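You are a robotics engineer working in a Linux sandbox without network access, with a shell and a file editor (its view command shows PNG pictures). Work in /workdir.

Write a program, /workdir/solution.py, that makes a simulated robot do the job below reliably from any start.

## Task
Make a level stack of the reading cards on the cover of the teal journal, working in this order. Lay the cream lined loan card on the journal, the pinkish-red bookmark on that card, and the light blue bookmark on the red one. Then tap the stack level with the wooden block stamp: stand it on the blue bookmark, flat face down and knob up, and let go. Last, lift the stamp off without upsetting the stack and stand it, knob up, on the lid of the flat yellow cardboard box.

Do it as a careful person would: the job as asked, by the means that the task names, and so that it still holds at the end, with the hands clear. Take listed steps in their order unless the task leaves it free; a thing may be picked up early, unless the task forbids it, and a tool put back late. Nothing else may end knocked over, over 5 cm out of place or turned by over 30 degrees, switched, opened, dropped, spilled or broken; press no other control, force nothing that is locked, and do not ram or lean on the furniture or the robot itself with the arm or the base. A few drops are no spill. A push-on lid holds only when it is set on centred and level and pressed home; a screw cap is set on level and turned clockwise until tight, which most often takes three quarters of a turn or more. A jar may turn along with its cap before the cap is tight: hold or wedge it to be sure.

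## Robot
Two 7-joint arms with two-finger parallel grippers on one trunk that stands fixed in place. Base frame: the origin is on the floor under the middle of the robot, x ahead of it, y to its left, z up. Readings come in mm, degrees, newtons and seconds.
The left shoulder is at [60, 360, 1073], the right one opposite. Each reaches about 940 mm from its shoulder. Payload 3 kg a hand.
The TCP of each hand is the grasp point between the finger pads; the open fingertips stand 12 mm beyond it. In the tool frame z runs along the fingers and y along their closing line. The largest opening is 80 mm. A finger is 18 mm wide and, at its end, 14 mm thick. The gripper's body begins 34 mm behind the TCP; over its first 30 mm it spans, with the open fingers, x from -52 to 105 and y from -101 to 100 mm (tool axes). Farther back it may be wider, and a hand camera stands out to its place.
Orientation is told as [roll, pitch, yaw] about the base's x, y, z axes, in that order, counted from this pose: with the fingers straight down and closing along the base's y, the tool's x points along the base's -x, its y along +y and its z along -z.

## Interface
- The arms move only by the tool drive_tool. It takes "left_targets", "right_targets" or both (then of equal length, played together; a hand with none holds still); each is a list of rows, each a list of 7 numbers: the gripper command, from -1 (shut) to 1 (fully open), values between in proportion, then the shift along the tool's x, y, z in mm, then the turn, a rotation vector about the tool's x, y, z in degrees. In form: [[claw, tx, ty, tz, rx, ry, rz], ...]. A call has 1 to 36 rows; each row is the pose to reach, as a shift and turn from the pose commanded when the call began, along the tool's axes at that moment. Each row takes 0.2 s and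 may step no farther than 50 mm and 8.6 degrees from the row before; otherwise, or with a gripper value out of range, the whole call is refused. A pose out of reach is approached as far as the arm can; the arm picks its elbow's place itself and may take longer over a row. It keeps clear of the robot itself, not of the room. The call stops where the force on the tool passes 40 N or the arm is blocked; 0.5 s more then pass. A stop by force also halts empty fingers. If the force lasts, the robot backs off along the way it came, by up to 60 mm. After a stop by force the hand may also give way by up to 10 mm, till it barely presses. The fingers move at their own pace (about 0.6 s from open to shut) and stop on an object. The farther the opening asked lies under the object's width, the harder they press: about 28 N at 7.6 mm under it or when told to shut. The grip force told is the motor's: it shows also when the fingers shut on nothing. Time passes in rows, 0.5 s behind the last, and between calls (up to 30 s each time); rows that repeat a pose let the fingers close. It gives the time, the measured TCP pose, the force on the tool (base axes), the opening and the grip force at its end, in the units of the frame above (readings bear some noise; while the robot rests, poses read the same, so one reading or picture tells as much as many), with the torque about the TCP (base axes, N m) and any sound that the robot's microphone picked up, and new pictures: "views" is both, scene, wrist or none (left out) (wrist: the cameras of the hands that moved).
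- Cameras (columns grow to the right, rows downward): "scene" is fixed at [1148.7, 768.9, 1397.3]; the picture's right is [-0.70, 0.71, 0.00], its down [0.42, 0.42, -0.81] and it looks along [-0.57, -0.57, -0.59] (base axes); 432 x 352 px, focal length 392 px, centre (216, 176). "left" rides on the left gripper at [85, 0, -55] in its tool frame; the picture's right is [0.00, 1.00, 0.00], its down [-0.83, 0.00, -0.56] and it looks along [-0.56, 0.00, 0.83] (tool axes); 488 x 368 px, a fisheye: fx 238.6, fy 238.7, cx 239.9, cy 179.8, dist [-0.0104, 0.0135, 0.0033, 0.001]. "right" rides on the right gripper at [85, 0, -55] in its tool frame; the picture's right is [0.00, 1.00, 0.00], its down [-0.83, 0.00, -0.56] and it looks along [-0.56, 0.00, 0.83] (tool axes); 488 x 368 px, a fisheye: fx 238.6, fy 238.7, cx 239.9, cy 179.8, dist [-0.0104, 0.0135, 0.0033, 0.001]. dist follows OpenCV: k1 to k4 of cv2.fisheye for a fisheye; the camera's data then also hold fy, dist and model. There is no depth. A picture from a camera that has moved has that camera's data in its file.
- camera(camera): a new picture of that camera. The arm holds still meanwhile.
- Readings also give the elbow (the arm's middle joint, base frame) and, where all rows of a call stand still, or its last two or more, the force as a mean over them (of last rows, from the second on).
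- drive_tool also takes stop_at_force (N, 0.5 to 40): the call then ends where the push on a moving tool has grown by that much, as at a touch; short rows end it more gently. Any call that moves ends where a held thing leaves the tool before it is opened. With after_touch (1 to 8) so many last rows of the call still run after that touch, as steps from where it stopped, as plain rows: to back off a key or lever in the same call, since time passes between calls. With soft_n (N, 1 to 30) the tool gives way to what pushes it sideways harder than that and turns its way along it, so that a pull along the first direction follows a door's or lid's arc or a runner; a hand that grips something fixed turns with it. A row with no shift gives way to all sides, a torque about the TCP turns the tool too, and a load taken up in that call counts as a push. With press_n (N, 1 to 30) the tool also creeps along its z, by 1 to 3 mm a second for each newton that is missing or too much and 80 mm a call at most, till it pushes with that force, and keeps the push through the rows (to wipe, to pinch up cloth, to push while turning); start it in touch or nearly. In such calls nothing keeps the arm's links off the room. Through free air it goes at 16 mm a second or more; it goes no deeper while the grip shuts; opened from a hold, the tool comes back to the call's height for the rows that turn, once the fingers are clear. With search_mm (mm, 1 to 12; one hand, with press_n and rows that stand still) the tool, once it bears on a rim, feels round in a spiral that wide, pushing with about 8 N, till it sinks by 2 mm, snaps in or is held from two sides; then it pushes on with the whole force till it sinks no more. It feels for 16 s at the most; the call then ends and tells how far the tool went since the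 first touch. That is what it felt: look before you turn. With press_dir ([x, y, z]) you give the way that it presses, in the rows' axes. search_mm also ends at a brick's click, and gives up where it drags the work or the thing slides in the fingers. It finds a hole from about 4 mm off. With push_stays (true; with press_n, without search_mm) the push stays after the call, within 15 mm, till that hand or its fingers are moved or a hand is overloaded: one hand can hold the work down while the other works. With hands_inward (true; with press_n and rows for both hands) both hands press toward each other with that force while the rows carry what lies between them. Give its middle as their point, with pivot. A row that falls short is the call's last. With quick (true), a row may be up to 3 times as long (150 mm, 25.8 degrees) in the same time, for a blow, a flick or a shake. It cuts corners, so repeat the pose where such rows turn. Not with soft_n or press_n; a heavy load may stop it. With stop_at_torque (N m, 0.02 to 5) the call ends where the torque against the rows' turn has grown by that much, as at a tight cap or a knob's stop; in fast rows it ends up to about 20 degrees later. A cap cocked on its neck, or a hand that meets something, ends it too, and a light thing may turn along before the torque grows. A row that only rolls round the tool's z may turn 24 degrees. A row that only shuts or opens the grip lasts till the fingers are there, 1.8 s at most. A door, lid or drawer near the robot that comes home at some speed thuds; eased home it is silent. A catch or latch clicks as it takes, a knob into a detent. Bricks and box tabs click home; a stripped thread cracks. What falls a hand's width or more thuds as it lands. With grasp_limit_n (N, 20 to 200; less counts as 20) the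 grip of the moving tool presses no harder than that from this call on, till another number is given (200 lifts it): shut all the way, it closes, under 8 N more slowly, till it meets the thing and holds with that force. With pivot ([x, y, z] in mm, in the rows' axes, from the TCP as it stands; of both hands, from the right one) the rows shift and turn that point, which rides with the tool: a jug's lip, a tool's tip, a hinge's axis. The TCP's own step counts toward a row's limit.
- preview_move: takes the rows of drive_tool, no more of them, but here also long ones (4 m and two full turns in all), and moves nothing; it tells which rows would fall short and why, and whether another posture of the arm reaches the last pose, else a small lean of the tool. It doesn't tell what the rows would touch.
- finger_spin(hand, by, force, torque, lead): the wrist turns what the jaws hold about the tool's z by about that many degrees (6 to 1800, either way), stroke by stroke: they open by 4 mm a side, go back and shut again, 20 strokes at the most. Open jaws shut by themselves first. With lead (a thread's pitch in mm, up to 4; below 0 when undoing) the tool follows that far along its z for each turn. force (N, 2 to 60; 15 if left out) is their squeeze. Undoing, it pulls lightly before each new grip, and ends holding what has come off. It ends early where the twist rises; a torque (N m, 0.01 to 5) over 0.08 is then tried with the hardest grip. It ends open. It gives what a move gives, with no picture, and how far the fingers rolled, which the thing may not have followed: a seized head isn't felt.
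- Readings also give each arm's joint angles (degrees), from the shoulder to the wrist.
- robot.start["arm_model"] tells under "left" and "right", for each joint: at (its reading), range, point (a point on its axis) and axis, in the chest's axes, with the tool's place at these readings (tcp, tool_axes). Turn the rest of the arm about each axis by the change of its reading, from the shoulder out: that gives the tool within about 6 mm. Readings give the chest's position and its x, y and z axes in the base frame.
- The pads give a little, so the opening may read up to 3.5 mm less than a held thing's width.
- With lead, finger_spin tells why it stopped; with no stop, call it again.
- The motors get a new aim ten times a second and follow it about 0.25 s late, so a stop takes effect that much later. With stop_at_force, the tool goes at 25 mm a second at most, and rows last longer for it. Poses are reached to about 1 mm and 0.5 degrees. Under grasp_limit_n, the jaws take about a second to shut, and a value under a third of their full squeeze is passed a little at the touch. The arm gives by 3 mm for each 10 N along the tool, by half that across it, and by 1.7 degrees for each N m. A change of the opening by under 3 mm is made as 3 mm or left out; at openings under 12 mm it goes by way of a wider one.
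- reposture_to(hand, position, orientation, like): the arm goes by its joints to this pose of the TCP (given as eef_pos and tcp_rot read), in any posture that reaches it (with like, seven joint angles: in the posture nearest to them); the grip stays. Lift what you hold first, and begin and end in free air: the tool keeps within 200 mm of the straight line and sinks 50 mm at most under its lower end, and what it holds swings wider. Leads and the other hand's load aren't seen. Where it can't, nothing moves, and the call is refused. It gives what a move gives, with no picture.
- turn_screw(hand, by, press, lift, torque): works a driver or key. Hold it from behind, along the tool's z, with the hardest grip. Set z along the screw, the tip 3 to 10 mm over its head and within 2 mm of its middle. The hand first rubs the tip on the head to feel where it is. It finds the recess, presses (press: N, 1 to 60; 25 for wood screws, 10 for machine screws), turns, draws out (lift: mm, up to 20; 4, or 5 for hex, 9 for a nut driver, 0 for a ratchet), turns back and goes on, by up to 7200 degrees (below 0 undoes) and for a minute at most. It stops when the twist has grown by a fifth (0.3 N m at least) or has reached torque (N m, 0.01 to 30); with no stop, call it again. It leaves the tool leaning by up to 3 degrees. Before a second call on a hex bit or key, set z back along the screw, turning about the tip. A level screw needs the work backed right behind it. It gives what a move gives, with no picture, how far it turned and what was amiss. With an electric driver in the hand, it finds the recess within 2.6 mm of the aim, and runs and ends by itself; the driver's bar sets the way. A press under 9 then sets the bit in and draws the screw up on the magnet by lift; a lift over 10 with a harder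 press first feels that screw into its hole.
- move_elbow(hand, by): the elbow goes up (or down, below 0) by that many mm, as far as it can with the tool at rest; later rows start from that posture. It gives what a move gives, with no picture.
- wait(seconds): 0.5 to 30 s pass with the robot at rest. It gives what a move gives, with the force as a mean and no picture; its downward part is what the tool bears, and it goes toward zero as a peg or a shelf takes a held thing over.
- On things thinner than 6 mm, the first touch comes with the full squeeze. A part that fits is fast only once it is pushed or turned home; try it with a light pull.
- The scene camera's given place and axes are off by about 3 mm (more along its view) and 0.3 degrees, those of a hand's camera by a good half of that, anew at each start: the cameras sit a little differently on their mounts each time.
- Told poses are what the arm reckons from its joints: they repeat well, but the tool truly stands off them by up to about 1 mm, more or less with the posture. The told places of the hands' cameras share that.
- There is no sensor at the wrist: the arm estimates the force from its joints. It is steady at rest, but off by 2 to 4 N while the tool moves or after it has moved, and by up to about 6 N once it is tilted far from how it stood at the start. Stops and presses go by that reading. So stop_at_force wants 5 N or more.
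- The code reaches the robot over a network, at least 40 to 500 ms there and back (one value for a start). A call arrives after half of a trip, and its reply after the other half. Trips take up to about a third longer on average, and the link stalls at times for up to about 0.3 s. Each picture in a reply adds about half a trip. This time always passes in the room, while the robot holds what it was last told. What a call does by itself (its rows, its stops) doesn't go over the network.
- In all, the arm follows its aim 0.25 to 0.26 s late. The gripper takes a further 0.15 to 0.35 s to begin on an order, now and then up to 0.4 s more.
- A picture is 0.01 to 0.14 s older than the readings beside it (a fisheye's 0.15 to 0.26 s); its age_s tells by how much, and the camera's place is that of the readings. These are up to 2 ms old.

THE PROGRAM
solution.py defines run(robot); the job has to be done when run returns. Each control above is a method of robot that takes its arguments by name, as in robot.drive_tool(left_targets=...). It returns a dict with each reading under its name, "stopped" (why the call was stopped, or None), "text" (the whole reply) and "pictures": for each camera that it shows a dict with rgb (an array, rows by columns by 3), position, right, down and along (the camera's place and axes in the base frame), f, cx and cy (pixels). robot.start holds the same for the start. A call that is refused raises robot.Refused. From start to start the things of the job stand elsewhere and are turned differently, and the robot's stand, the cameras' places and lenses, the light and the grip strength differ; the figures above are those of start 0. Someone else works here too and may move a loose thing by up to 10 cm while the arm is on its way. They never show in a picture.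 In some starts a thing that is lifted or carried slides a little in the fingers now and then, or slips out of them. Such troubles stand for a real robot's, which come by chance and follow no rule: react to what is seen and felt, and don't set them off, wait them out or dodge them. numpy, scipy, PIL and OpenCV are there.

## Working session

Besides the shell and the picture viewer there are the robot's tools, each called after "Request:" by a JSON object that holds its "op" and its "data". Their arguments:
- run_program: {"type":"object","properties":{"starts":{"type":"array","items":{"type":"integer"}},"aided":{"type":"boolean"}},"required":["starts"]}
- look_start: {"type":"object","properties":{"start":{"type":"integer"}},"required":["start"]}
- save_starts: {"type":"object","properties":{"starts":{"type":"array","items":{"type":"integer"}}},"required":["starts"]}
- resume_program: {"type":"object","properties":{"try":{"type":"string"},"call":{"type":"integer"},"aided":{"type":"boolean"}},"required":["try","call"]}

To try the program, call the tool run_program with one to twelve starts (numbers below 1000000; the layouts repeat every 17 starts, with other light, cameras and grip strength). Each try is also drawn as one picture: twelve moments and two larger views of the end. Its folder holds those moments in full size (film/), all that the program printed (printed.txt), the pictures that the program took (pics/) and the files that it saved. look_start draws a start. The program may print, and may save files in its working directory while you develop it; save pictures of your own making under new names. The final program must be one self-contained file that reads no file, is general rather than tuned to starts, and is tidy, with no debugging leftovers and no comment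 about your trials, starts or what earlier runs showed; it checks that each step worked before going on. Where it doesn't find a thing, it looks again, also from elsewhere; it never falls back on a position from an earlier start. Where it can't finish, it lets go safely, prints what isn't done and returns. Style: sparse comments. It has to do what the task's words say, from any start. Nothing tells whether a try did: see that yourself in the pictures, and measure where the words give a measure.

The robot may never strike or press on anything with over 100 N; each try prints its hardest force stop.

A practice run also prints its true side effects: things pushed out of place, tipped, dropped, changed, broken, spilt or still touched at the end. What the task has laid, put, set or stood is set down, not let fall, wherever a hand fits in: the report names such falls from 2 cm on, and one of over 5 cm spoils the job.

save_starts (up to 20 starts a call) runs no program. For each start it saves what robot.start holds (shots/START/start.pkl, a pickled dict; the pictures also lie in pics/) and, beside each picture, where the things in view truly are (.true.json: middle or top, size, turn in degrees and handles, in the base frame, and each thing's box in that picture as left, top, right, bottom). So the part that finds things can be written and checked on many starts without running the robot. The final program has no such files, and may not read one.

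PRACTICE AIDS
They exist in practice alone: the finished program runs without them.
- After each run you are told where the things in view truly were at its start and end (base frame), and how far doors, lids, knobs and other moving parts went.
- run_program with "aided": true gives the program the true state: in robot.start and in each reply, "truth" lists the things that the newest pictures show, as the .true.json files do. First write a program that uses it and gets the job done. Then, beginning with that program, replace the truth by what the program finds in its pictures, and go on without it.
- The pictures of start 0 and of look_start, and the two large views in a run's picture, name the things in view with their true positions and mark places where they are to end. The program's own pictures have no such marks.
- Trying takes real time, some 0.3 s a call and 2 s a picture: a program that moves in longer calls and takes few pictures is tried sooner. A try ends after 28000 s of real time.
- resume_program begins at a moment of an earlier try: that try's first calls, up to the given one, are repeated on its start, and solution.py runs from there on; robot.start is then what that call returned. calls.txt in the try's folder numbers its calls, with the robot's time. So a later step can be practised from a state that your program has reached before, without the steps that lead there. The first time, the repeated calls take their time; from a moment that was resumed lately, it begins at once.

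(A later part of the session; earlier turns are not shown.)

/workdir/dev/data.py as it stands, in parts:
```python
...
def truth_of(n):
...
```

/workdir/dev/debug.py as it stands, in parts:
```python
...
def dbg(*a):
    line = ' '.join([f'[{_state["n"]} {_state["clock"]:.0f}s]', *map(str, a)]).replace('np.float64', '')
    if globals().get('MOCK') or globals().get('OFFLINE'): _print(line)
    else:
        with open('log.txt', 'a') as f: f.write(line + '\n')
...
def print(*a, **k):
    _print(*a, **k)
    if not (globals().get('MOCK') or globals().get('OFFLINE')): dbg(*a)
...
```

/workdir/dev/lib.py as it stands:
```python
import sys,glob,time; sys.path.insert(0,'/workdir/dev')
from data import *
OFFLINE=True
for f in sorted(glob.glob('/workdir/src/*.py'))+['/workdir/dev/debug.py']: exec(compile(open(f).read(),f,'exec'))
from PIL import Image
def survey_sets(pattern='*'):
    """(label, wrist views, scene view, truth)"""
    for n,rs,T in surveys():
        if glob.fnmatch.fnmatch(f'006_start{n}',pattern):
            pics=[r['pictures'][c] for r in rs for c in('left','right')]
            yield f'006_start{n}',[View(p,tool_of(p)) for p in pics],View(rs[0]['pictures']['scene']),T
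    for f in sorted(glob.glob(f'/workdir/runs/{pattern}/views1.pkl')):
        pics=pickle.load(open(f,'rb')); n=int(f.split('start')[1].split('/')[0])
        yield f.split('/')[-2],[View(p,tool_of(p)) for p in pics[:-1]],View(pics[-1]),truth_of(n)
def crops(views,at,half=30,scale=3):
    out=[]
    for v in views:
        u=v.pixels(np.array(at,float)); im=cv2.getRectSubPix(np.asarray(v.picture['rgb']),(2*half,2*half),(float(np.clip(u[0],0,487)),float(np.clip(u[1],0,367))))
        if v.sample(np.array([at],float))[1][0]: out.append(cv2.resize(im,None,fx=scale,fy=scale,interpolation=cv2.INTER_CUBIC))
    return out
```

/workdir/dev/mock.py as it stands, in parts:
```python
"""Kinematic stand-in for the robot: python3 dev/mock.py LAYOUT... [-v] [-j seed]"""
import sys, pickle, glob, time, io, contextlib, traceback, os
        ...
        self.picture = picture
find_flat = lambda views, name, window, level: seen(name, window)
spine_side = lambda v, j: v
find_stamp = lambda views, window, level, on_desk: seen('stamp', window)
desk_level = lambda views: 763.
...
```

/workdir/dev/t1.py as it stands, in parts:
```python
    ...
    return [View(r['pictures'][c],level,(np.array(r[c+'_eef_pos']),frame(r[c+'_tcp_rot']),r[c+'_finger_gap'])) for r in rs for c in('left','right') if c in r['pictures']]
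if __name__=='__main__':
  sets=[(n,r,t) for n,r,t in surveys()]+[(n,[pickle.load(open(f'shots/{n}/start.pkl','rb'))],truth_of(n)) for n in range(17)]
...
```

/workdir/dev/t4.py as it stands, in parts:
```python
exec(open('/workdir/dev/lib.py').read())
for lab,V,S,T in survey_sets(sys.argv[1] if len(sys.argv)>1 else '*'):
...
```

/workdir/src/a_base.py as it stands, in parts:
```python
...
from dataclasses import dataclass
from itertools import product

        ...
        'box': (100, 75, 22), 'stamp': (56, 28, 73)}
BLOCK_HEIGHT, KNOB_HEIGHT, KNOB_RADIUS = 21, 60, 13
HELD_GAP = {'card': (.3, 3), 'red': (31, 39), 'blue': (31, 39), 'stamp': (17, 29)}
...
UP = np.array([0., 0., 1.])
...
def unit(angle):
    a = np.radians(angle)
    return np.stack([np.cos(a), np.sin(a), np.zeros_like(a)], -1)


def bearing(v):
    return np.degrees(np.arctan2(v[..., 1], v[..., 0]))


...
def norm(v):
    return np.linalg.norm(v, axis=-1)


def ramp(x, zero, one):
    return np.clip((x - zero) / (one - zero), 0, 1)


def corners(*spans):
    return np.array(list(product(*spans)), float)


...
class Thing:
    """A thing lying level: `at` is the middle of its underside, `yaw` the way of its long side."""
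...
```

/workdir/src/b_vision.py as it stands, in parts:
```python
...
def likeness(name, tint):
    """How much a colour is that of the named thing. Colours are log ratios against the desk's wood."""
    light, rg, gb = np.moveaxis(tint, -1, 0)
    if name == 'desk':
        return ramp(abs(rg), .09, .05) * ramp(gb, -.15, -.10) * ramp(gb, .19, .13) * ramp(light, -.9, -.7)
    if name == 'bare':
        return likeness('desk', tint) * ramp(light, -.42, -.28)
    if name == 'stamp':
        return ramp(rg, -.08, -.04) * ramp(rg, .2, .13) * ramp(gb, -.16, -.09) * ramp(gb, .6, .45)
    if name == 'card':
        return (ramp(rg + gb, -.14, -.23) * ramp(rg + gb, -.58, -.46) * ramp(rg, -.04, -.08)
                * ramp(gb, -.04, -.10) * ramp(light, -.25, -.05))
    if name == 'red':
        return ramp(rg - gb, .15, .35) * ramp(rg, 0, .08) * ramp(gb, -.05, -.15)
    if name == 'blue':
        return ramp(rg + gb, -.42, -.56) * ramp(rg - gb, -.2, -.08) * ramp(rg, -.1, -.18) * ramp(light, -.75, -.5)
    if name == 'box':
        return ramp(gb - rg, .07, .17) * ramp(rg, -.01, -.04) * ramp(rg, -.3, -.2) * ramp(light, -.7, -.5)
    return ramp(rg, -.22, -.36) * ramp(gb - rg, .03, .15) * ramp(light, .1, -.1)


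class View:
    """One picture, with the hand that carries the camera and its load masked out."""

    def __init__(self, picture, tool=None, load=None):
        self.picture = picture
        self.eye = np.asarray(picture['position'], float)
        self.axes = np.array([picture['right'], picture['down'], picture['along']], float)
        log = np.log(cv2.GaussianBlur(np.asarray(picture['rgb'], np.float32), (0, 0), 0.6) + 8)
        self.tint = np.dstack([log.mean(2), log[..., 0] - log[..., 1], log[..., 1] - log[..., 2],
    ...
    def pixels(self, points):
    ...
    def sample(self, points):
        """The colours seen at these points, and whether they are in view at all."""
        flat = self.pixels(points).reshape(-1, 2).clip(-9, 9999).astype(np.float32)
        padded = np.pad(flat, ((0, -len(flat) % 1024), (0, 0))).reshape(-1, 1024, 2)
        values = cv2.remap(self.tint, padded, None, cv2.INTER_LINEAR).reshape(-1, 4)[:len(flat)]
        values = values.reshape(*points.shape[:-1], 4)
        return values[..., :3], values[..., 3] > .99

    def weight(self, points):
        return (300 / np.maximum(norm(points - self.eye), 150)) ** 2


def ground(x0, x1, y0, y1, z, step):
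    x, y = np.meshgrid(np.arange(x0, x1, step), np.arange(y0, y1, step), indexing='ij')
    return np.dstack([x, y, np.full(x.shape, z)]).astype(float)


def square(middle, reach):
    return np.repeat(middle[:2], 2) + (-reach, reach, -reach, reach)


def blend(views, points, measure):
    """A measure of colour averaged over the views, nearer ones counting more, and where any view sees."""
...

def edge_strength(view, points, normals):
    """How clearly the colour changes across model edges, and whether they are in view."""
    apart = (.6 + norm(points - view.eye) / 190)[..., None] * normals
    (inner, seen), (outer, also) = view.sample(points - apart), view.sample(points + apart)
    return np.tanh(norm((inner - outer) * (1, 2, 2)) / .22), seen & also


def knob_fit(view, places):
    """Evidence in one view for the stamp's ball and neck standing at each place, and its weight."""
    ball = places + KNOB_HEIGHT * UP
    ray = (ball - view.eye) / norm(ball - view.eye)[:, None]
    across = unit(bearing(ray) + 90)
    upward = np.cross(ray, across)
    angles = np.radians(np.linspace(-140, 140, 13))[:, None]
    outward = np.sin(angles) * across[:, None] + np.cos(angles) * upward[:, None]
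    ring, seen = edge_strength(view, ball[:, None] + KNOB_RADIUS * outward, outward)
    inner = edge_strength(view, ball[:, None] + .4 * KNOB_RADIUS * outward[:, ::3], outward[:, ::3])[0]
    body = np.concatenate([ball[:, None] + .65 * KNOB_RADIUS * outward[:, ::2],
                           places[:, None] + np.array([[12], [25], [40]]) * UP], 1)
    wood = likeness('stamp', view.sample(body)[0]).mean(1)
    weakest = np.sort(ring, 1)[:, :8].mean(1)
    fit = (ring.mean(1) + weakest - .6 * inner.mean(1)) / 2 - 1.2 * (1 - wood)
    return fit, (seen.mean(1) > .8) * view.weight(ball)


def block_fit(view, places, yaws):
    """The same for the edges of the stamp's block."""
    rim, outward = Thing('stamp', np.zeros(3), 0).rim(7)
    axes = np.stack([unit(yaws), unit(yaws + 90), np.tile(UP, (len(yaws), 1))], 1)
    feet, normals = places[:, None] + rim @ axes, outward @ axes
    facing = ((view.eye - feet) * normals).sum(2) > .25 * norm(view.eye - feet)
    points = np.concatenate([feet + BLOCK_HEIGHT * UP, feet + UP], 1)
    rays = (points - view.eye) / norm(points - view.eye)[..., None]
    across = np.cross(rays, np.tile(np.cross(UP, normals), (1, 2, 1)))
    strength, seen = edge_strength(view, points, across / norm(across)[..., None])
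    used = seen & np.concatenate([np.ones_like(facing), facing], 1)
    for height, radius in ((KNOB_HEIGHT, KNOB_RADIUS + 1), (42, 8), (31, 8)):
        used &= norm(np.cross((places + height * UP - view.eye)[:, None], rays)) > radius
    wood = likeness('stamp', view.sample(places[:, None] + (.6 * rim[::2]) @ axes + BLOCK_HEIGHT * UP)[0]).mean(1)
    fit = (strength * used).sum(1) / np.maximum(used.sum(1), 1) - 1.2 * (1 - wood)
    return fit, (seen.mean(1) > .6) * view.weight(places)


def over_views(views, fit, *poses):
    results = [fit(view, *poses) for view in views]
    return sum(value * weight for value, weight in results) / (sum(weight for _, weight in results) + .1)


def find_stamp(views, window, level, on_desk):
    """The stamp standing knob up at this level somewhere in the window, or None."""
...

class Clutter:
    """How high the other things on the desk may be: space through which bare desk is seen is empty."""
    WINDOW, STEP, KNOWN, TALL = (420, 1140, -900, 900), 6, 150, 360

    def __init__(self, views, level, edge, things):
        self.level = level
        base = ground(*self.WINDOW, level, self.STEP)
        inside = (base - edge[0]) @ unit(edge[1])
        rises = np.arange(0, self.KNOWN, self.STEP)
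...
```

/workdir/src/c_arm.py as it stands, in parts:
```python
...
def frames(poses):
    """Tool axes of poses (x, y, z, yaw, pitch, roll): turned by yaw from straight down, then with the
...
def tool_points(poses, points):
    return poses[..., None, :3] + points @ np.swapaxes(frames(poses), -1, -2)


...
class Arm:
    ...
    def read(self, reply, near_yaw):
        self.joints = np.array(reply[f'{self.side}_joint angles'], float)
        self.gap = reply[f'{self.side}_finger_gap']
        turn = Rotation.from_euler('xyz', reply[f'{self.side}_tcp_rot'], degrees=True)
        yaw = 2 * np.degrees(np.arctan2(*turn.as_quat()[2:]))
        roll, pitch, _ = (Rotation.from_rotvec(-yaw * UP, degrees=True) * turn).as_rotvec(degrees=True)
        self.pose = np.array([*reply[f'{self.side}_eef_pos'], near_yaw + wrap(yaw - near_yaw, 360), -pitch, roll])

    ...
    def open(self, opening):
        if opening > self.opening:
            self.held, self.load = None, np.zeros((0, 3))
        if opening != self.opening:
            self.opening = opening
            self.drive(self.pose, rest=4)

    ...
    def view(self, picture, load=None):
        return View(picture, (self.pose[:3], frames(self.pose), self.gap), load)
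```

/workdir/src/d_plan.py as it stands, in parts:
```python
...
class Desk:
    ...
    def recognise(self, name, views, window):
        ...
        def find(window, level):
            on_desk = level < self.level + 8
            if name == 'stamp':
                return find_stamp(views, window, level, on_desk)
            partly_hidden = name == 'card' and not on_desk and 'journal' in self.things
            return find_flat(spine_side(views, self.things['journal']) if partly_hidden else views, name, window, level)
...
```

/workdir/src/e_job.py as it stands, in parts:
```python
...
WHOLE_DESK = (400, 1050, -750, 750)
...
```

```bash
cd /workdir; cat > dev/show.sh <<'E'
#!/bin/bash
# dev/show.sh RUN FROM TO [grep -v pattern]: compact log between call numbers
f=/workdir/runs/$1/log.txt; [ -f $f ] || f=/workdir/runs/$1/printed.txt
awk -v a=$2 -v b=$3 '{ if (match($0,/^\[[0-9]+/)) n=substr($0,2,RLENGTH-1)+0; if (n>=a && n<=b) print }' $f | grep -v "picture\|${4:-route}" | sed -E "s/np.float64//g; s/  +/ /g; s/\[ /[/g; s/'press_n': /P/; s/'stop_at_force': /S/; s/stopped in row ([0-9]+) \([a-z]+ hand\): the force on the tool changed.*/T\1/; s/ [0-9]+s\]/]/; s/\.0?([] ,])/\1/g" | cut -c1-170
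E
chmod +x dev/show.sh; dev/show.sh 008_start28 152 173; echo; dev/show.sh 008_start28 209 222;  echo; dev/show.sh 008_start33 100 216 "route\|] [lr] \|edge\|flat [jbr]" | head -40
```

```text
[152] flat card 0.95 0.99 [506.6 531.9 760.4] 153.1
[152] edge grips [((4.8), (532.0), -27), ((5.9), (372.0), 17), ((6.1), (332.0), 17), ((7.1), (372.0), 17)] [5 -18 -44 157 62 32 -30]
[153] l 9 [468.7 486.6 1010.1 -26.4 -0.1 -0.2] gap 20.5 F [1 0 -1] q [-34 -17 17 146 6 51 -48] 
[154] l 5 [469.2 486.3 1010.1 -26.4 -0.1 -0.2] gap 30.4 F [1 0 -1] q [-34 -16 17 146 6 51 -48] 
[154] left reposture [428.4 571.7 962.1 63 0.2 -45.3] [4 -18 -43 157 63 32 -30] like [5 -18 -44 157 62 32 -30] None
[155] l 12 [425.4 571.9 761.2 63.5 -0.6 -89.8] gap 30.4 F [-3 -1 3] q [-21 54 -32 137 111 116 -86] 
[156] l 8 {S6} [460.2 555.8 761 62.9 0.2 -89.8] gap 30.4 F [-5 -2 3] q [-18 53 -30 136 116 113 -85] 
[157] l 5 [460.4 555.7 760.9 62.9 0.2 -89.8] gap 1.1 F [-3 -2 3] q [-18 53 -30 136 116 113 -85] 
[158] l 13 [476.2 546.8 859.2 63.2 -0 -58 ] gap 1.1 F [0 0 -1] q [9 16 -46 149 106 61 -64] 
[158] lay [6.3] [644 246 778] -44
[159] l 19 [615.8 272.5 858.6 45.6 0.2 -57.9] gap 1.1 F [-3 1 0] q [29 22 -27 134 123 48 -58] 
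[160] flat journal 0.89 0.96 [643.9 248.9 760.4] 15.8
[160] lay [6] [644 249 778] -44
[161] l 6 [617.3 275.2 840.6 45.6 0.2 -57.9] gap 1.1 F [-2 1 0] q [28 25 -26 133 124 50 -60] 
[162] l 5 [617.4 275.6 840.4 45.8 -0.1 -58.3] gap 14.1 F [-2 0 0] q [28 25 -26 133 124 50 -59] 
[163] l 5 [617.4 275.6 840.4 45.8 -0.1 -58.3] gap 30 F [-2 0 0] q [28 25 -26 133 124 50 -59] 
[164] l 5 [617.4 275.6 840.4 45.8 -0.1 -58.3] gap 55.1 F [-2 0 0] q [28 25 -26 133 124 50 -59] 
[165] l 5 [617.4 275.6 840.4 45.8 -0.1 -58.3] gap 80.2 F [-2 0 0] q [28 25 -26 133 124 50 -59] 
[166] l 16 [600.2 291.9 827.7 45.6 -0 -45 ] gap 80.2 F [-1 0 0] q [31 24 -26 133 114 38 -50] 
[167] l 5 [593.6 297.5 898 46.1 -0 -45 ] gap 80.2 F [-2 0 1] q [32 12 -27 137 103 32 -41] 
[168] l 9 [469.6 374.4 1009.5 46.1 -0 -45 ] gap 80.2 F [-2 0 2] q [19 -29 -27 163 58 25 -12] 
[168] left reposture [450.2 374.4 1010 0 0.1 0 ] [-2 -23 -0 152 -0 51 -2] like [-2 -23 0 152 0 51 -2] None
[169] l 11 [643.5 249 860.1 0.6 -0.3 0 ] gap 80.2 F [0 0 0] q [6 25 5 118 -4 38 14] 
[170] flat journal 0.73 0.87 [643.9 247.5 760.4] 15.7
[170] flat card 0.79 1 [644.3 248.2 777.9] 135.6
[170] plan card left 0.9 [0 0 13 270 0 0] 80 [644 248 778] 16
[171] l 14 [644.2 248.2 860.7 -72.5 -0.3 0.3] gap 80.2 F [1 1 1] q [-6 26 18 117 -13 38 -53] 
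[172] l 13 [643.4 248.3 861.1 -134.2 -0 0.1] gap 80.2 F [0 0 0] q [-18 28 29 117 -21 39 -109] 
[173] flat card 0.81 1 [643.7 249.8 777.9] 135.9

[209] flat blue 0.84 1 [578.2 -76.6 760.4] 35.1
[210] l 1 [578.6 -76.3 827.5 35.4 -0.2 -0.2] gap 52.1 F [0 -1 0] q [41 40 -1 97 1 43 75] 
[211] l 10 {S6} [578.4 -76.4 778.4 35.1 0.1 -0.1] gap 52.1 F [0 0 1] q [41 46 -1 95 1 39 75] 
[212] l 9 {S5} [578.3 -76.9 772.5 35.1 0.1 -0 ] gap 52.1 F [0 -1 0] q [41 47 -1 95 1 38 75] T8
[213] l 1 [578.4 -76.9 772.5 35.1 0.1 -0.1] gap 52.1 F [0 -1 0] q [41 47 -1 95 1 38 75] 
[214] l 5 [578.2 -76.5 772.6 35.1 0.1 -0.1] gap 35 F [0 -1 0] q [41 47 -1 95 1 38 75] 
[215] l 4 [578.1 -76.8 797.7 35.1 0.1 -0 ] gap 35 F [0 -1 -2] q [41 44 -1 96 1 40 75] 
[216] l 21 [643.6 242.9 813.8 7.9 -0 0.1] gap 25.1 F [0 0 -1] q [10 31 1 117 -2 32 20] stopped in row 21 (left hand): the held thing left the tool; the commanded pose is 
Setback: the blue slipped from the fingers
[217] l 5 [643.6 243 813.8 8 -0 0.2] gap 60 F [-1 0 -1] q [10 31 1 117 -2 32 20] 
[218] l 5 [643.3 242.9 864.5 8 0.1 0.2] gap 60 F [0 0 -1] q [10 25 2 118 -1 38 20] 
[219] l 5 [643.3 242.7 903.7 8 -0 0.2] gap 60 F [0 0 -1] q [10 20 2 117 -1 42 20] 
[220] l 15 [400.1 450.4 1049.4 0.1 -0.2 -0.2] gap 60 F [0 0 0] q [-4 -34 -10 154 -7 60 -9] 
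[221] l 5 [449.2 291.3 1109.7 -0.2 0.1 0.1] gap 60 F [0 -1 -1] q [5 -29 4 142 2 67 8] 

[103] stamp [((0.71), [843, -93]), ((0.44), [889, 6]), ((0.42), [969, 45])]
[103] plan stamp right 7.1 [0 0 60 315 30 0] 60 [658 236 785] 36
[105] stamp [((0.85), [839, -92]), ((0.53), [837, -151]), ((0.53), [793, -145])]
[105] plan stamp right 6.9 [0 0 60 315 30 0] 60 [658 236 785] 36
[107] stamp [((0.69), [839, -91]), ((0.44), [889, 5]), ((0.42), [967, 48])]
[107] plan stamp right 8.4 [0 0 60 315 30 0] 60 [658 236 785] 36
[109] stamp [((0.52), [838, -98]), ((0.45), [896, 2]), ((0.45), [796, -144])]
[109] plan stamp right 6.5 [0 0 60 315 30 0] 60 [658 236 785] 36
[111] stamp [((0.68), [838, -92]), ((0.46), [888, 4]), ((0.44), [857, -79])]
Setback: the stamp does not keep still
[133] stamp [((0.68), [837, -99]), ((0.34), [804, -96]), ((0.33), [501, -573])]
[133] plan stamp right 13.4 [0 0 60 330 30 0] 60 [656 237 785] 36
[135] stamp [((0.56), [832, -102]), ((0.5), [992, 54]), ((0.46), [894, -11])]
[135] plan stamp right 6.9 [0 0 60 225 30 0] 60 [656 237 785] 216
[137] stamp [((0.88), [838, -94]), ((0.58), [816, -135]), ((0.47), [831, -136])]
[137] plan stamp right 7.8 [0 0 60 330 30 0] 60 [656 237 785] 36
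[139] stamp [((0.59), [842, -91]), ((0.49), [998, 60]), ((0.45), [900, 0])]
[153] stamp [((0.79), [656, 237]), ((0.51), [578, 271]), ((0.44), [681, 240])]
[153] DONE 4
[153] plan stamp right 5.6 [0 0 60 345 30 0] 60 [643 -306 783] 72
[155] stamp [((0.79), [658, 239]), ((0.4), [732, 311]), ((0.39), [680, 247])]
[155] plan stamp right 5.6 [0 0 60 345 30 0] 60 [643 -306 783] 72
[173] stamp [((0.51), [782, -191]), ((0.4), [763, -354]), ((0.4), [652, -199])]
[173] stamp [((0.42), [895, -258]), ((0.35), [849, -277]), ((0.35), [790, -132])]
[176] plan stamp right 2.1 [0 0 60 75 0 0] 60 [645 -298 783] 371
[179] stamp [((0.51), [823, -296]), ((0.43), [881, -235]), ((0.39), [852, -200])]
[179] plan stamp right 5.7 [0 0 60 255 30 0] 60 [645 -298 783] 221
[182] stamp [((0.45), [799, -415]), ((0.41), [849, -420]), ((0.35), [846, -358])]
[182] plan stamp right 4.1 [0 0 60 345 15 0] 60 [645 -298 783] 341
[184] stamp [((0.66), [853, -299]), ((0.53), [962, -282]), ((0.5), [827, -377])]
[184] plan stamp right 8.7 [0 0 60 300 40 0] 60 [645 -298 783] 131
[186] stamp [((0.5), [807, -406]), ((0.42), [917, -249]), ((0.4), [798, -226])]
[186] plan stamp right 5.2 [0 0 60 30 40 0] 60 [645 -298 783] 401
[188] stamp [((0.52), [842, -380]), ((0.49), [820, -381]), ((0.45), [823, -445])]
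Setback: the stamp does not keep still
[209] right reposture [400.2 -450.1 1049.6 -0.1 -0.1 -0.1] [-14 -34 -0 155 -0 60 -14] like [-15 -34 -0 155 -0 59 -15] None
[210] stamp [((0.41), [625, -301]), ((0.39), [638, -324]), ((0.34), [1028, 732])]
[210] stamp [((0.3), [578, 362]), ((0.29), [710, 308]), ((0.28), [700, 327])]
[210] stamp [((0.63), [638, -306]), ((0.32), [632, -329]), ((0.31), [516, -446])]
[212] DONE 5
```

```bash
cd /workdir && cat > dev/looks.py <<'E'
import sys,pickle,numpy as np
from PIL import Image
ims=[]
for a in sys.argv[1:]:
    if '_' in a: run=a
    else: ims.append(Image.fromarray(np.asarray(pickle.load(open(f'/workdir/runs/{run}/look{int(a):03d}.pkl','rb'))['picture']['rgb'])))
c=min(3,len(ims)); S=Image.new('RGB',(488*c,368*((len(ims)+c-1)//c)))
for k,i in enumerate(ims): S.paste(i,(488*(k%c),368*(k//c)))
S.save('/workdir/dev/o.png')
E
python3 dev/looks.py 008_start33 105 109 173 008_start28 309 008_start34 150 008_start27 147
```

```text
(no output)
```

View /workdir/dev/o.png

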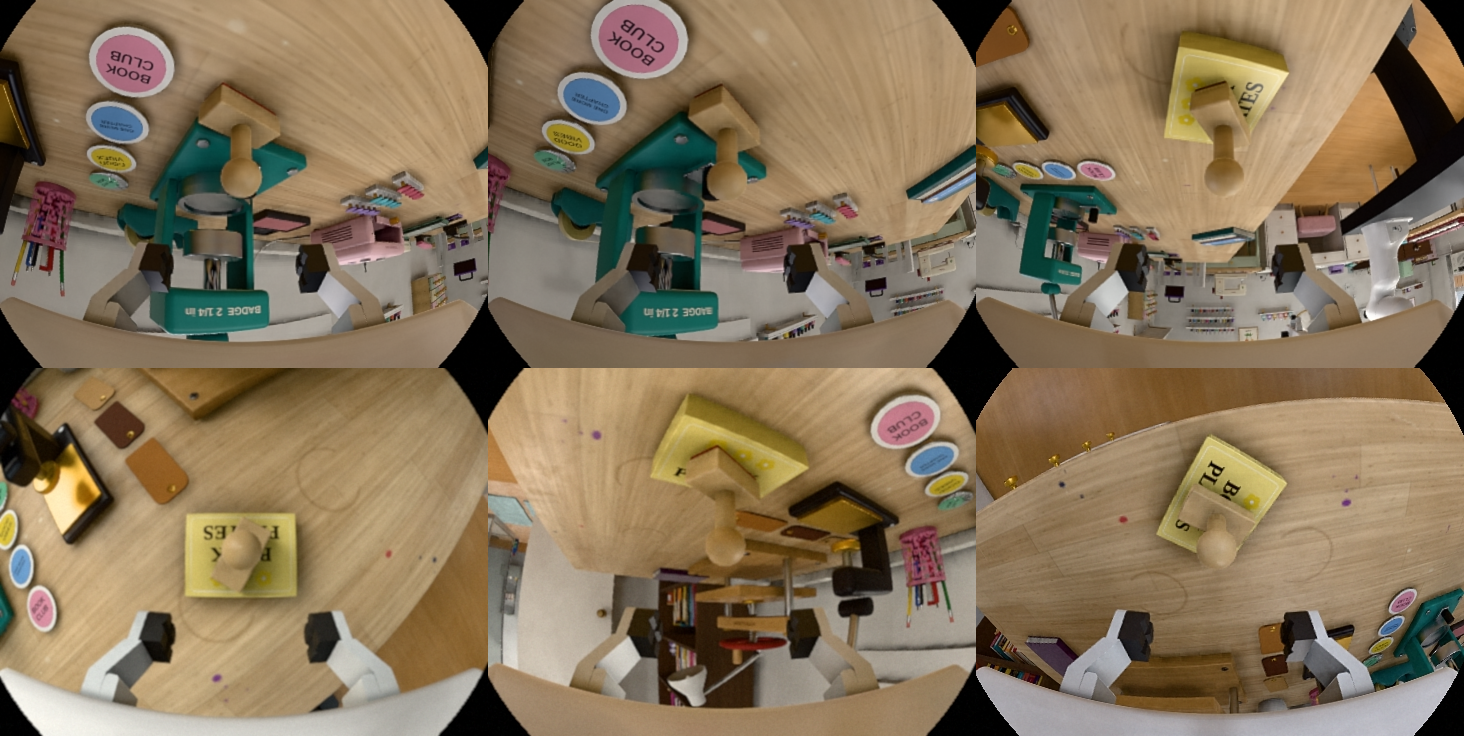

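```bash
cd /workdir && cat > dev/ends.py <<'E'
# true end places by start: blue, stamp (x, y, yaw)
ENDS={27:((621,175),(665,-330,54)),28:((644,244),(707,-251,114)),29:((690,104),(589,-338,-101)),30:((614,197),(613,-253,145)),31:((649,281),(717,-79,60)),33:((657,239),(636,-300,108)),34:((673,188),(785,-141,-22))}
E
cat > dev/t11.py <<'E'
exec(open('/workdir/dev/lib.py').read()); exec(open('/workdir/dev/ends.py').read())
import re
def stamp_cases():
    for n,(blue,end) in ENDS.items():
        run=glob.glob(f'/workdir/runs/008_start{n}')[0]; T=truth_of(n)
        ks=sorted({int(m) for m in re.findall(r'\[(\d+) \d+s\] stamp',open(run+'/printed.txt').read())})
        for k in ks:
            try: L=pickle.load(open(f'{run}/look{k:03d}.pkl','rb'))
            except FileNotFoundError: continue
            v=View(L['picture'],(L['pose'][:3],frames(L['pose']),L['gap']))
            opts=[np.array([*T['stamp'][0],760.]),np.array([*blue,781.3]),np.array([*end[:2],782.])]
            aim=tool_points(L['pose'],np.array([[0,0,70.]]))[0]
            t=min(opts,key=lambda o:norm((o-aim)[:2]))
            yield n,k,v,t,aim,L['pose']
if __name__=='__main__':
    got=[]; dbg=lambda *a: got.append(a[1])
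    for n,k,v,t,aim,pose in stamp_cases():
        near=norm((t-aim)[:2])<30; got.clear(); t0=time.time()
        r=find_stamp([v],square(aim,190 if t[2]<770 or not near else 140),t[2] if near else 760.,t[2]<770 or not near)
        print(n,k,'pitch',round(pose[4]),int(t[2]) if near else 'NONE',r and (r.at-t)[:2].round(),got[0][:75].replace('(','').replace(')','').replace('.0',''),'%.1fs'%(time.time()-t0))
E
OMP_NUM_THREADS=1 python3 dev/t11.py
```

```text
27 111 pitch 40 760 [1. 1.] [0.79, [825, 103], 0.55, [804, 112], 0.52, [830, 2] 0.1s
27 116 pitch 15 760 [-2. -2.] [0.79, [822, 100], 0.44, [822, 48], 0.44, [820, -72] 0.1s
27 129 pitch 15 781 [ 2. -3.] [0.76, [623, 172], 0.64, [541, 112], 0.58, [533, 179 0.1s
27 133 pitch 0 781 [ 2. -1.] [0.8, [623, 174], 0.42, [610, 181], 0.42, [544, 190] 0.1s
27 147 pitch 0 782 [ 0. -0.] [0.65, [665, -330], 0.51, [637, -337], 0.49, [628, -36 0.1s
28 280 pitch 0 760 [1. 0.] [0.52, [762, 135], 0.44, [818, 138], 0.36, [810, 155 0.1s
28 293 pitch 0 781 [0. 2.] [0.82, [644, 246], 0.42, [672, 245], 0.41, [577, 216 0.1s
28 295 pitch -40 781 [1. 2.] [0.78, [645, 246], 0.48, [632, 240], 0.36, [762, 102 0.1s
28 309 pitch -40 782 [ 4. -7.] [0.63, [711, -258], 0.57, [850, -209], 0.57, [701, -24 0.1s
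29 107 pitch 15 760 [1. 2.] [0.74, [839, 327], 0.49, [850, 349], 0.47, [882, 300 0.1s
29 109 pitch 15 760 [1. 2.] [0.74, [839, 327], 0.45, [846, 347], 0.45, [813, 320 0.1s
29 122 pitch 15 781 [6. 3.] [0.8, [696, 107], 0.48, [618, 59], 0.47, [595, 112] 0.1s
29 124 pitch 30 781 [9. 6.] [0.83, [699, 110], 0.45, [674, 101], 0.43, [806, 130 0.1s
29 138 pitch 30 782 [3. 1.] [0.63, [592, -337], 0.51, [735, -289], 0.5, [500, -309 0.1s
30 133 pitch 0 760 [-31.  38.] [0.46, [647, 106], 0.43, [650, 81], 0.41, [633, 107] 0.1s
30 146 pitch 0 781 [1. 2.] [0.86, [615, 199], 0.44, [624, 205], 0.41, [611, 283 0.1s
30 148 pitch 15 781 [ 0. -0.] [0.81, [614, 197], 0.54, [475, 268], 0.49, [620, 216 0.1s
30 162 pitch 15 782 [-1.  4.] [0.62, [612, -249], 0.48, [598, -229], 0.38, [734, -38 0.1s
31 127 pitch 15 760 [0. 0.] [0.75, [836, 192], 0.42, [861, 200], 0.42, [814, 239 0.1s
31 140 pitch 15 781 [ 2. -1.] [0.71, [651, 280], 0.56, [527, 307], 0.53, [664, 300 0.1s
31 142 pitch 0 781 [2. 1.] [0.89, [651, 282], 0.39, [710, 348], 0.39, [670, 307 0.1s
31 156 pitch 0 782 [0. 2.] [0.73, [717, -77], 0.55, [734, -45], 0.51, [828, -28 0.1s
33 103 pitch 30 760 [6. 0.] [0.67, [841, -91], 0.43, [893, 8], 0.43, [857, -78] 0.1s
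33 105 pitch 30 760 [ 5. -0.] [0.84, [840, -91], 0.53, [793, -145], 0.52, [834, -149 0.1s
33 107 pitch 30 760 [5. 0.] [0.68, [840, -91], 0.44, [890, 3], 0.41, [972, 51]] 0.1s
33 109 pitch 30 760 [9. 1.] [0.65, [844, -90], 0.45, [875, 6], 0.44, [978, 46]] 0.1s
33 111 pitch 30 760 [ 8. -2.] [0.7, [843, -93], 0.44, [893, 9], 0.43, [970, 48]] 0.1s
33 135 pitch 30 760 [ -4. -11.] [0.57, [831, -102], 0.51, [995, 58], 0.45, [897, -8] 0.1s
33 137 pitch 30 760 [ 5. -3.] [0.88, [840, -94], 0.57, [818, -136], 0.46, [833, -136 0.1s
33 139 pitch 30 760 [8. 1.] [0.6, [843, -90], 0.45, [900, -2], 0.45, [802, -135] 0.1s
33 153 pitch 30 781 [ 3. -0.] [0.83, [660, 239], 0.48, [580, 272], 0.44, [683, 242 0.1s
33 155 pitch 30 781 [4. 2.] [0.79, [661, 241], 0.45, [708, 276], 0.42, [564, 248 0.1s
33 173 pitch 30 782 [148. 111.] [0.51, [784, -189], 0.43, [770, -351], 0.37, [756, -34 0.1s
33 179 pitch 0 NONE [ -12. -206.] [0.51, [823, -297], 0.43, [881, -235], 0.39, [852, -19 0.1s
33 182 pitch 30 NONE None [0.44, [800, -416], 0.41, [845, -424], 0.34, [738, -47 0.1s
33 184 pitch 15 NONE [218.   2.] [0.66, [854, -298], 0.55, [963, -281], 0.51, [829, -37 0.1s
33 186 pitch 40 NONE [ -28. -323.] [0.49, [807, -414], 0.43, [917, -249], 0.4, [798, -227 0.1s
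33 188 pitch 40 NONE [210. -80.] [0.55, [846, -380], 0.53, [825, -380], 0.43, [826, -44 0.1s
34 114 pitch 30 760 [-0. -1.] [0.83, [871, 450], 0.49, [858, 430], 0.42, [826, 454 0.1s
34 116 pitch 40 760 [ 2. -1.] [0.8, [873, 450], 0.45, [830, 453], 0.45, [819, 460] 0.1s
34 118 pitch 30 760 [2. 1.] [0.82, [873, 452], 0.46, [855, 431], 0.42, [835, 465 0.1s
34 131 pitch 30 781 [-3.  1.] [0.75, [670, 189], 0.57, [649, 288], 0.55, [660, 204 0.1s
34 133 pitch 40 781 [-5. -5.] [0.7, [668, 183], 0.52, [664, 204], 0.47, [658, 149] 0.1s
34 135 pitch 40 781 [-2. -3.] [0.65, [671, 185], 0.5, [746, 150], 0.45, [718, 256] 0.1s
34 137 pitch 40 781 [-2. -4.] [0.62, [671, 184], 0.49, [732, 150], 0.48, [704, 266 0.1s
34 150 pitch 40 782 [-0. -0.] [0.73, [785, -141], 0.66, [895, -197], 0.47, [856, -56 0.1s
```

```bash
cd /workdir && cat > dev/t12.py <<'E'
__name__='x'; exec(open('/workdir/dev/t11.py').read())
T=[]
for n,k,v,t,aim,pose in stamp_cases():
    if (n,k) in [(27,116),(28,280),(30,133),(29,107),(31,127),(34,114),(33,135),(33,173),(28,309),(31,142)]:
        u=v.pixels(t+35*UP); im=cv2.getRectSubPix(np.asarray(v.picture['rgb']),(150,150),(float(u[0]),float(u[1])))
        T.append(cv2.resize(im,None,fx=2,fy=2,interpolation=cv2.INTER_CUBIC)); cv2.putText(T[-1],f'{n} {k}',(4,14),0,.5,(255,0,0))
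Image.fromarray(np.vstack([np.hstack(T[:5]),np.hstack(T[5:])])).save('/workdir/dev/o.png')
E
python3 dev/t12.py; dev/show.sh 008_start30 130 138
```

```text
[130] flat journal 0.78 1 [615.4 195.8 759.6] 97.9
[130] flat blue 0.89 1 [615.2 199.5 780.9] 97.4
[130] DONE 3
[130] plan stamp left 1.2 [0 0 60 330 0 0] 60 [615 200 784] 277
[131] l 15 [676.8 70.2 889.3 -24.9 0.1 0.1] gap 51.8 F [-1 0 -2] q [15 36 12 96 -10 50 6] 
[132] l 5 [676.8 70.2 889.3 -24.9 0.1 0.1] gap 59.8 F [-2 0 -2] q [15 36 12 96 -10 50 6] 
[133] stamp [((0.62), [677, 71]), ((0.47), [646, 106]), ((0.43), [650, 81])]
[134] l 1 [677.1 70.4 875.5 -24.9 0.2 0.1] gap 59.8 F [-2 0 0] q [15 37 12 96 -10 48 6] 
[135] l 12 {S6} [677.1 71.2 818.9 -24.9 -0.3 -0.1] gap 59.8 F [-1 1 0] q [15 43 11 95 -11 44 6] 
[136] l 5 [677 71.2 819 -24.9 -0.3 -0.1] gap 23.4 F [-1 1 0] q [15 43 11 95 -11 44 6] 
[137] l 4 [677.1 71.4 843.4 -24.9 -0.4 -0.1] gap 23.4 F [0 0 -4] q [15 40 11 95 -10 46 6] 
[138] l 20 [615.2 199.2 864.3 -112.3 0.1 0.2] gap 23.4 F [0 -1 -2] q [-12 26 28 121 -19 38 -83] 
```

View /workdir/dev/o.png

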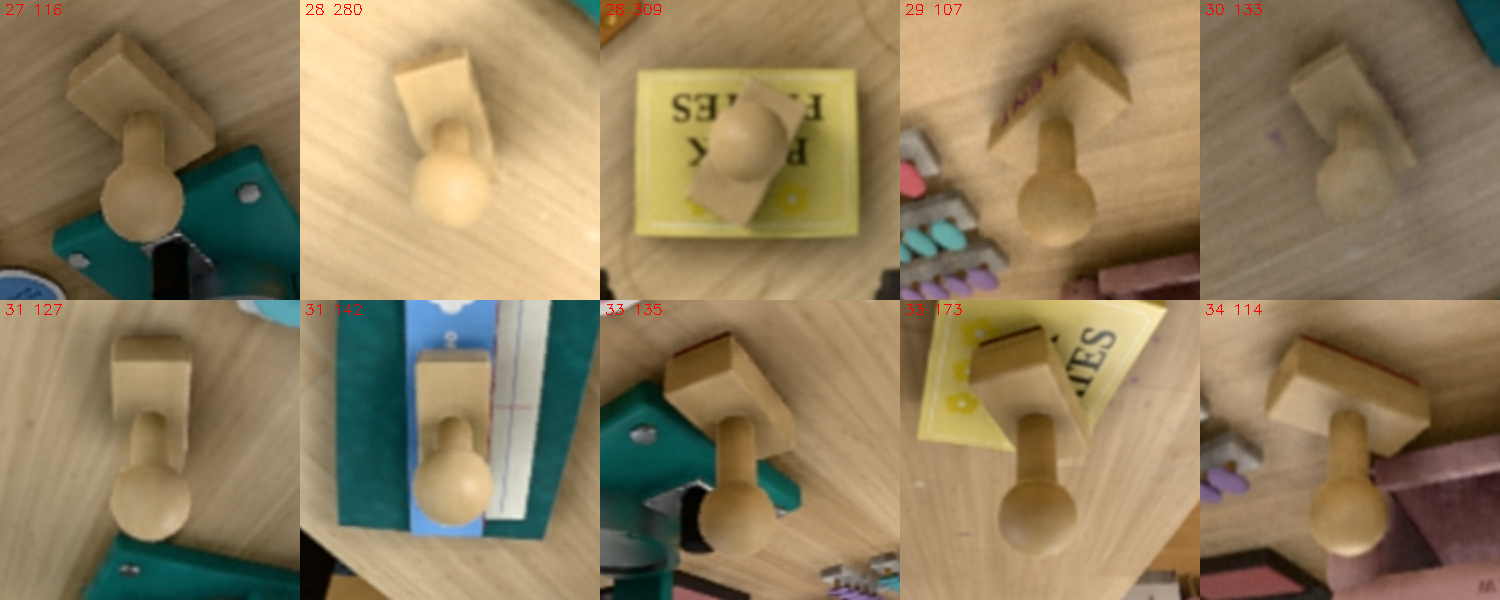

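```bash
cd /workdir && cp src/b_vision.py dev/b_vision_old.txt && python3 - <<'E'
def sub(f,a,b):
    s=open(f).read(); assert s.count(a)==1,(f,a,s.count(a)); open(f,'w').write(s.replace(a,b))
f='src/b_vision.py'
s=open(f).read()
i,j=s.index('def edge_strength('),s.index('class Clutter')
new='''def knob_fit(view, places):
    """Evidence in one view for the stamp's ball and neck standing at each place, and its weight."""
    ball = places + KNOB_HEIGHT * UP
    ray = (ball - view.eye) / norm(ball - view.eye)[:, None]
    across = unit(bearing(ray) + 90)[:, None]
    angles = np.radians(np.linspace(-140, 140, 17))[:, None]
    outward = np.sin(angles) * across + np.cos(angles) * np.cross(ray[:, None], across)
    sides, heights = corners((-NECK_RADIUS, NECK_RADIUS), (27, 33, 39, 45)).T[..., None]
    neck = places[:, None] + sides * across + heights * UP
    agreement = np.hstack([view.along_edges(ball[:, None] + KNOB_RADIUS * outward, np.cross(ray[:, None], outward)),
                           view.along_edges(neck, UP)])
    used = np.hstack([np.ones(outward.shape[:2]), view.passes(neck, ball) > KNOB_RADIUS])
    tint, seen = view.sample(np.concatenate([ball[:, None] + .7 * KNOB_RADIUS * outward[:, ::2],
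                                             places[:, None] + heights[:3] * UP], 1))
    fit = np.average(agreement, 1, used) - .5 * (1 - likeness('stamp', tint).mean(1))
    return fit, seen.all(1) * view.weight(ball)


def block_fit(view, places, yaws):
    """The same for the edges of the stamp's block."""
    rim, outward = Thing('stamp', np.zeros(3), 0).rim(6)
    axes = np.stack([unit(yaws), unit(yaws + 90), np.tile(UP, (len(yaws), 1))], 1)
    feet, normals = places[:, None] + rim @ axes, outward @ axes
    facing = ((view.eye - feet) * normals).sum(2) > .25 * norm(view.eye - feet)
    points = np.concatenate([feet + BLOCK_HEIGHT * UP, feet + UP], 1)
    agreement = view.along_edges(points, np.tile(np.cross(UP, normals), (1, 2, 1)))
    used = np.hstack([np.ones_like(facing), facing])
    for height, radius in ((KNOB_HEIGHT, KNOB_RADIUS), (42, NECK_RADIUS), (31, NECK_RADIUS)):
        used &= view.passes(points, places + height * UP) > radius + 1
    tint, seen = view.sample(places[:, None] + (.7 * rim[::2]) @ axes + BLOCK_HEIGHT * UP)
    fit = (agreement * used).sum(1) / (used.sum(1) + 1) - .5 * (1 - likeness('stamp', tint).mean(1))
    return fit, (seen.mean(1) > .6) * view.weight(places)


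def over_views(views, fit, *poses):
    results = [fit(view, *poses) for view in views]
    return sum(value * weight for value, weight in results) / (sum(weight for _, weight in results) + .3)


def find_stamp(views, window, level):
    """The stamp standing knob up at this level somewhere in the window, or None."""
    def best_of(tries, count):
        places, yaws = tries[:, :3], tries[:, 3]
        scores = (over_views(views, knob_fit, places) + over_views(views, block_fit, places, yaws)) / 2
        return tries[np.argsort(-scores)[:count]], scores.max()
    places = ground(*window, level, 2).reshape(-1, 3)
    for height in (KNOB_HEIGHT, BLOCK_HEIGHT):
        places = places[blend(views, places + height * UP, lambda tint: likeness('stamp', tint))[0] > .5]
        if not len(places):
            return None
    places = places[np.argsort(-over_views(views, knob_fit, places))[:150]]
    tries = np.array([(*at, yaw) for at in places for yaw in range(0, 180, 10)])
    for step, count in ((2, 12), (1, 6), (1, 3), (.5, 1)):
        nudges = corners(*[(-step, 0, step)] * 2, (0,), (-2 * step, 0, 2 * step))
        tries = np.unique((best_of(tries, count)[0][:, None] + nudges).reshape(-1, 4), axis=0)
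    (best,), score = best_of(tries, 1)
    dbg('stamp', round(score, 2), best.round(1))  #DBG
    return Thing('stamp', best[:3], best[3]) if score > .3 else None


'''
open(f,'w').write(s[:i]+new+s[j:])
sub(f,'''        flat = self.pixels(points).reshape(-1, 2).clip(-9, 9999).astype(np.float32)
        padded = np.pad(flat, ((0, -len(flat) % 1024), (0, 0))).reshape(-1, 1024, 2)
        values = cv2.remap(self.tint, padded, None, cv2.INTER_LINEAR).reshape(-1, 4)[:len(flat)]
        values = values.reshape(*points.shape[:-1], 4)
        return values[..., :3], values[..., 3] > .99
''','''        values = read_pixels(self.tint, self.pixels(points))
        return values[..., :3], values[..., 3] > .99

    @cached_property
    def edges(self):
        """Each pixel's edge direction as a doubled angle; its length nears one where it stands out locally."""
        across, down = (cv2.Sobel(self.tint[..., :3], -1, *order) * (1, CH, CH) for order in ((1, 0), (0, 1)))
        squared = ((down - 1j * across) ** 2).sum(2)
        field = cv2.GaussianBlur(np.dstack([squared.real, squared.imag]), (0, 0), S1)
        usual = K1 * cv2.GaussianBlur(abs(squared), (0, 0), S2) + K2 * np.median(abs(squared))
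        return (field / (norm(field) + usual + 1e-9)[..., None]).astype(np.float32)

    def along_edges(self, points, directions):
        """How well edges in the picture run along these directions at these points, from -1 to 1."""
        pixels = self.pixels(points)
        way = ((self.pixels(points + directions) - pixels) @ (1, 1j)) ** 2
        return (read_pixels(self.edges, pixels) @ (1, -1j) * way).real / (abs(way) + 1e-9)

    def passes(self, points, centres):
        """How far the lines of sight to the points (centre, point, 3) pass from the centres."""
        return norm(np.cross((centres - self.eye)[:, None], points - self.eye)) / norm(points - self.eye)
''')
sub(f,'''class View:''','''CH, S1, S2, K1, K2 = 1.5, .8, 2.5, .5, 1


def read_pixels(image, pixels):
    flat = pixels.reshape(-1, 2).clip(-9, 9999).astype(np.float32)
    padded = np.pad(flat, ((0, -len(flat) % 1024), (0, 0))).reshape(-1, 1024, 2)
    values = cv2.remap(image, padded, None, cv2.INTER_LINEAR).reshape(-1, image.shape[2])
    return values[:len(flat)].reshape(*pixels.shape[:-1], -1)


class View:''')
sub('src/a_base.py',"from itertools","from functools import cached_property\nfrom itertools")
sub('src/d_plan.py',"return find_stamp(views, window, level, on_desk)","return find_stamp(views, window, level)")
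sub('dev/mock.py',"level, on_desk: seen","level: seen")
s=open('dev/t11.py').read()
s=s[:s.index("if __name__")]+'''if __name__=='__main__':
    for n,k,v,t,aim,pose in stamp_cases():
        if norm((t-aim)[:2])<30 and (n,k) in [(27,116),(28,280),(30,133),(29,107),(34,114),(33,135),(33,173),(28,309),(31,142),(34,150),(34,137),(29,138)]:
            P=np.vstack([t+60*UP+corners((-5,5),(-5,5),(-5,5)),t+30*UP,t+38*UP]); c=v.sample(P)[0]
            print(n,k,c.min(0).round(2),c.max(0).round(2))
'''
open('dev/t11.py','w').write(s)
E
OMP_NUM_THREADS=1 python3 dev/t11.py
```

```text
27 116 [-0.24 -0.01  0.01] [0.03 0.05 0.21]
28 280 [-0.18 -0.03 -0.01] [0.13 0.05 0.16]
28 309 [-0.34  0.    0.03] [0.16 0.03 0.15]
29 107 [-0.46  0.01  0.07] [-0.11  0.08  0.29]
29 138 [-0.29 -0.03 -0.02] [-0.03  0.04  0.21]
30 133 [-0.13 -0.02 -0.  ] [0.06 0.04 0.12]
31 142 [-0.11 -0.02 -0.06] [0.44 0.06 0.15]
33 135 [-0.69 -0.53 -0.05] [-0.02  0.15  0.49]
33 173 [-0.69 -0.01  0.01] [0.1  0.16 0.62]
34 114 [-0.35  0.02  0.07] [-0.12  0.09  0.28]
34 137 [-0.63 -0.01  0.01] [0.1  0.14 0.53]
34 150 [-0.56  0.01  0.04] [-0.03  0.14  0.59]
```

```bash
cd /workdir && python3 - <<'E'
def sub(f,a,b):
    s=open(f).read(); assert s.count(a)==1,(f,a,s.count(a)); open(f,'w').write(s.replace(a,b))
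sub('src/b_vision.py',"ramp(rg, .2, .13) * ramp(gb, -.16, -.09) * ramp(gb, .6, .45)","ramp(rg, .24, .17) * ramp(gb, -.16, -.09) * ramp(gb, .8, .62)")
sub('src/a_base.py',"BLOCK_HEIGHT, KNOB_HEIGHT, KNOB_RADIUS = 21, 60, 13","BLOCK_HEIGHT, KNOB_HEIGHT, KNOB_RADIUS, NECK_RADIUS = 21, 60, 13, 7")
E
cat > dev/t13.py <<'E'
__name__='x'; exec(open('/workdir/dev/t11.py').read())
got=[]; dbg=lambda *a: got.append(a[1:]); G=ground
def both(V,win,level,t):
    global ground
    ground=G; got.clear(); find_stamp(V,win,level); a=got[0] if got else (0,np.zeros(4))
    def ground(*w):
        g=G(*w).reshape(-1,3); return g[norm((g-t)[:,:2])>40]
    got.clear(); find_stamp(V,win,level); ground=G
    return a,(got[0] if got else (0,np.zeros(4)))
C=list(stamp_cases())
def close(show=True):
    R=[]
    for n,k,v,t,aim,pose in C:
        v.__dict__.pop('edges',None)
        near=norm((t-aim)[:2])<30
        a,b=both([v],square(aim,190 if t[2]<770 or not near else 140),t[2] if near else 760.,t)
        R.append((n,k,a[0] if near else np.nan,norm((a[1][:3]-t)[:2]) if near else np.nan,b[0]))
    R=np.array(R)
    if show: print(' | '.join('%d.%d %.2f e%.0f f%.2f'%tuple(r) for r in R))
    print('true min %.2f mean %.3f err mean %.1f max %.0f false max %.2f mean %.2f'%(np.nanmin(R[:,2]),np.nanmean(R[:,2]),np.nanmean(R[:,3]),np.nanmax(R[:,3]),R[:,4].max(),R[:,4].mean()))
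def far():
    for lab,V,S,T in survey_sets():
        t=np.array([*T['stamp'][0],760]); t0=time.time(); a,b=both(V,WHOLE_DESK,760.,t)
        print(lab[-2:],'%.2f e%.0f f%.2f'%(a[0],norm((a[1][:3]-t)[:2]),b[0]),b[1][:2].round(),'%.1fs'%((time.time()-t0)/2),end=' | ')
if len(sys.argv)>1: exec(sys.argv[1])
E
OMP_NUM_THREADS=1 python3 dev/t13.py 't0=time.time(); close(); print((time.time()-t0)/2/len(C)); far()'
```

```text
27.111 0.52 e1 f0.14 | 27.116 0.52 e3 f0.21 | 27.129 0.53 e3 f0.25 | 27.133 0.50 e2 f0.25 | 27.147 0.43 e1 f0.25 | 28.280 0.47 e0 f0.23 | 28.293 0.49 e2 f0.22 | 28.295 0.52 e2 f0.18 | 28.309 0.44 e1 f0.24 | 29.107 0.49 e3 f0.19 | 29.109 0.49 e2 f0.21 | 29.122 0.54 e8 f0.23 | 29.124 0.55 e10 f0.18 | 29.138 0.36 e3 f0.21 | 30.133 0.49 e3 f0.24 | 30.146 0.48 e0 f0.21 | 30.148 0.47 e0 f0.21 | 30.162 0.33 e3 f0.24 | 31.127 0.54 e1 f0.20 | 31.140 0.55 e2 f0.21 | 31.142 0.58 e2 f0.19 | 31.156 0.49 e2 f0.26 | 33.103 0.52 e6 f0.18 | 33.105 0.57 e6 f0.19 | 33.107 0.54 e7 f0.19 | 33.109 0.50 e7 f0.21 | 33.111 0.51 e6 f0.17 | 33.135 0.47 e7 f0.21 | 33.137 0.58 e7 f0.19 | 33.139 0.47 e7 f0.18 | 33.153 0.55 e5 f0.14 | 33.155 0.55 e6 f0.21 | 33.173 0.49 e5 f0.22 | 33.179 nan enan f0.23 | 33.182 nan enan f0.14 | 33.184 nan enan f0.20 | 33.186 nan enan f0.24 | 33.188 nan enan f0.17 | 34.114 0.57 e1 f0.18 | 34.116 0.59 e1 f0.17 | 34.118 0.56 e1 f0.17 | 34.131 0.54 e4 f0.16 | 34.133 0.52 e5 f0.16 | 34.135 0.51 e3 f0.17 | 34.137 0.51 e2 f0.19 | 34.150 0.43 e3 f0.18
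true min 0.33 mean 0.506 err mean 3.4 max 10 false max 0.26 mean 0.20
0.12997501570245493
17 0.34 e2 f0.15 [512. 712.] 12.6s | 18 0.40 e1 f0.17 [ 497. -458.] 13.2s | 19 0.38 e1 f0.18 [501. 747.] 12.5s | 20 0.34 e6 f0.15 [ 481. -458.] 11.2s | 21 0.38 e2 f0.15 [ 460. -333.] 13.5s | 22 0.42 e2 f0.18 [ 507. -739.] 15.1s | 23 0.34 e2 f0.17 [542. 739.] 16.0s | 24 0.41 e2 f0.17 [ 990. -360.] 12.4s | 25 0.39 e2 f0.16 [545. 478.] 12.3s | 26 0.39 e2 f0.16 [ 559. -474.] 11.6s | 27 0.39 e2 f0.15 [526. 694.] 12.2s | 28 0.43 e2 f0.18 [ 978. -318.] 12.2s | 29 0.42 e3 f0.16 [ 551. -723.] 12.7s | 30 0.37 e3 f0.15 [546. 732.] 11.9s | 31 0.42 e2 f0.15 [538. 441.] 12.9s | 32 0.35 e1 f0.16 [538. 162.] 9.5s | 33 0.36 e8 f0.17 [ 528. -738.] 12.8s | 34 0.39 e0 f0.14 [513. 712.] 12.5s | 
```

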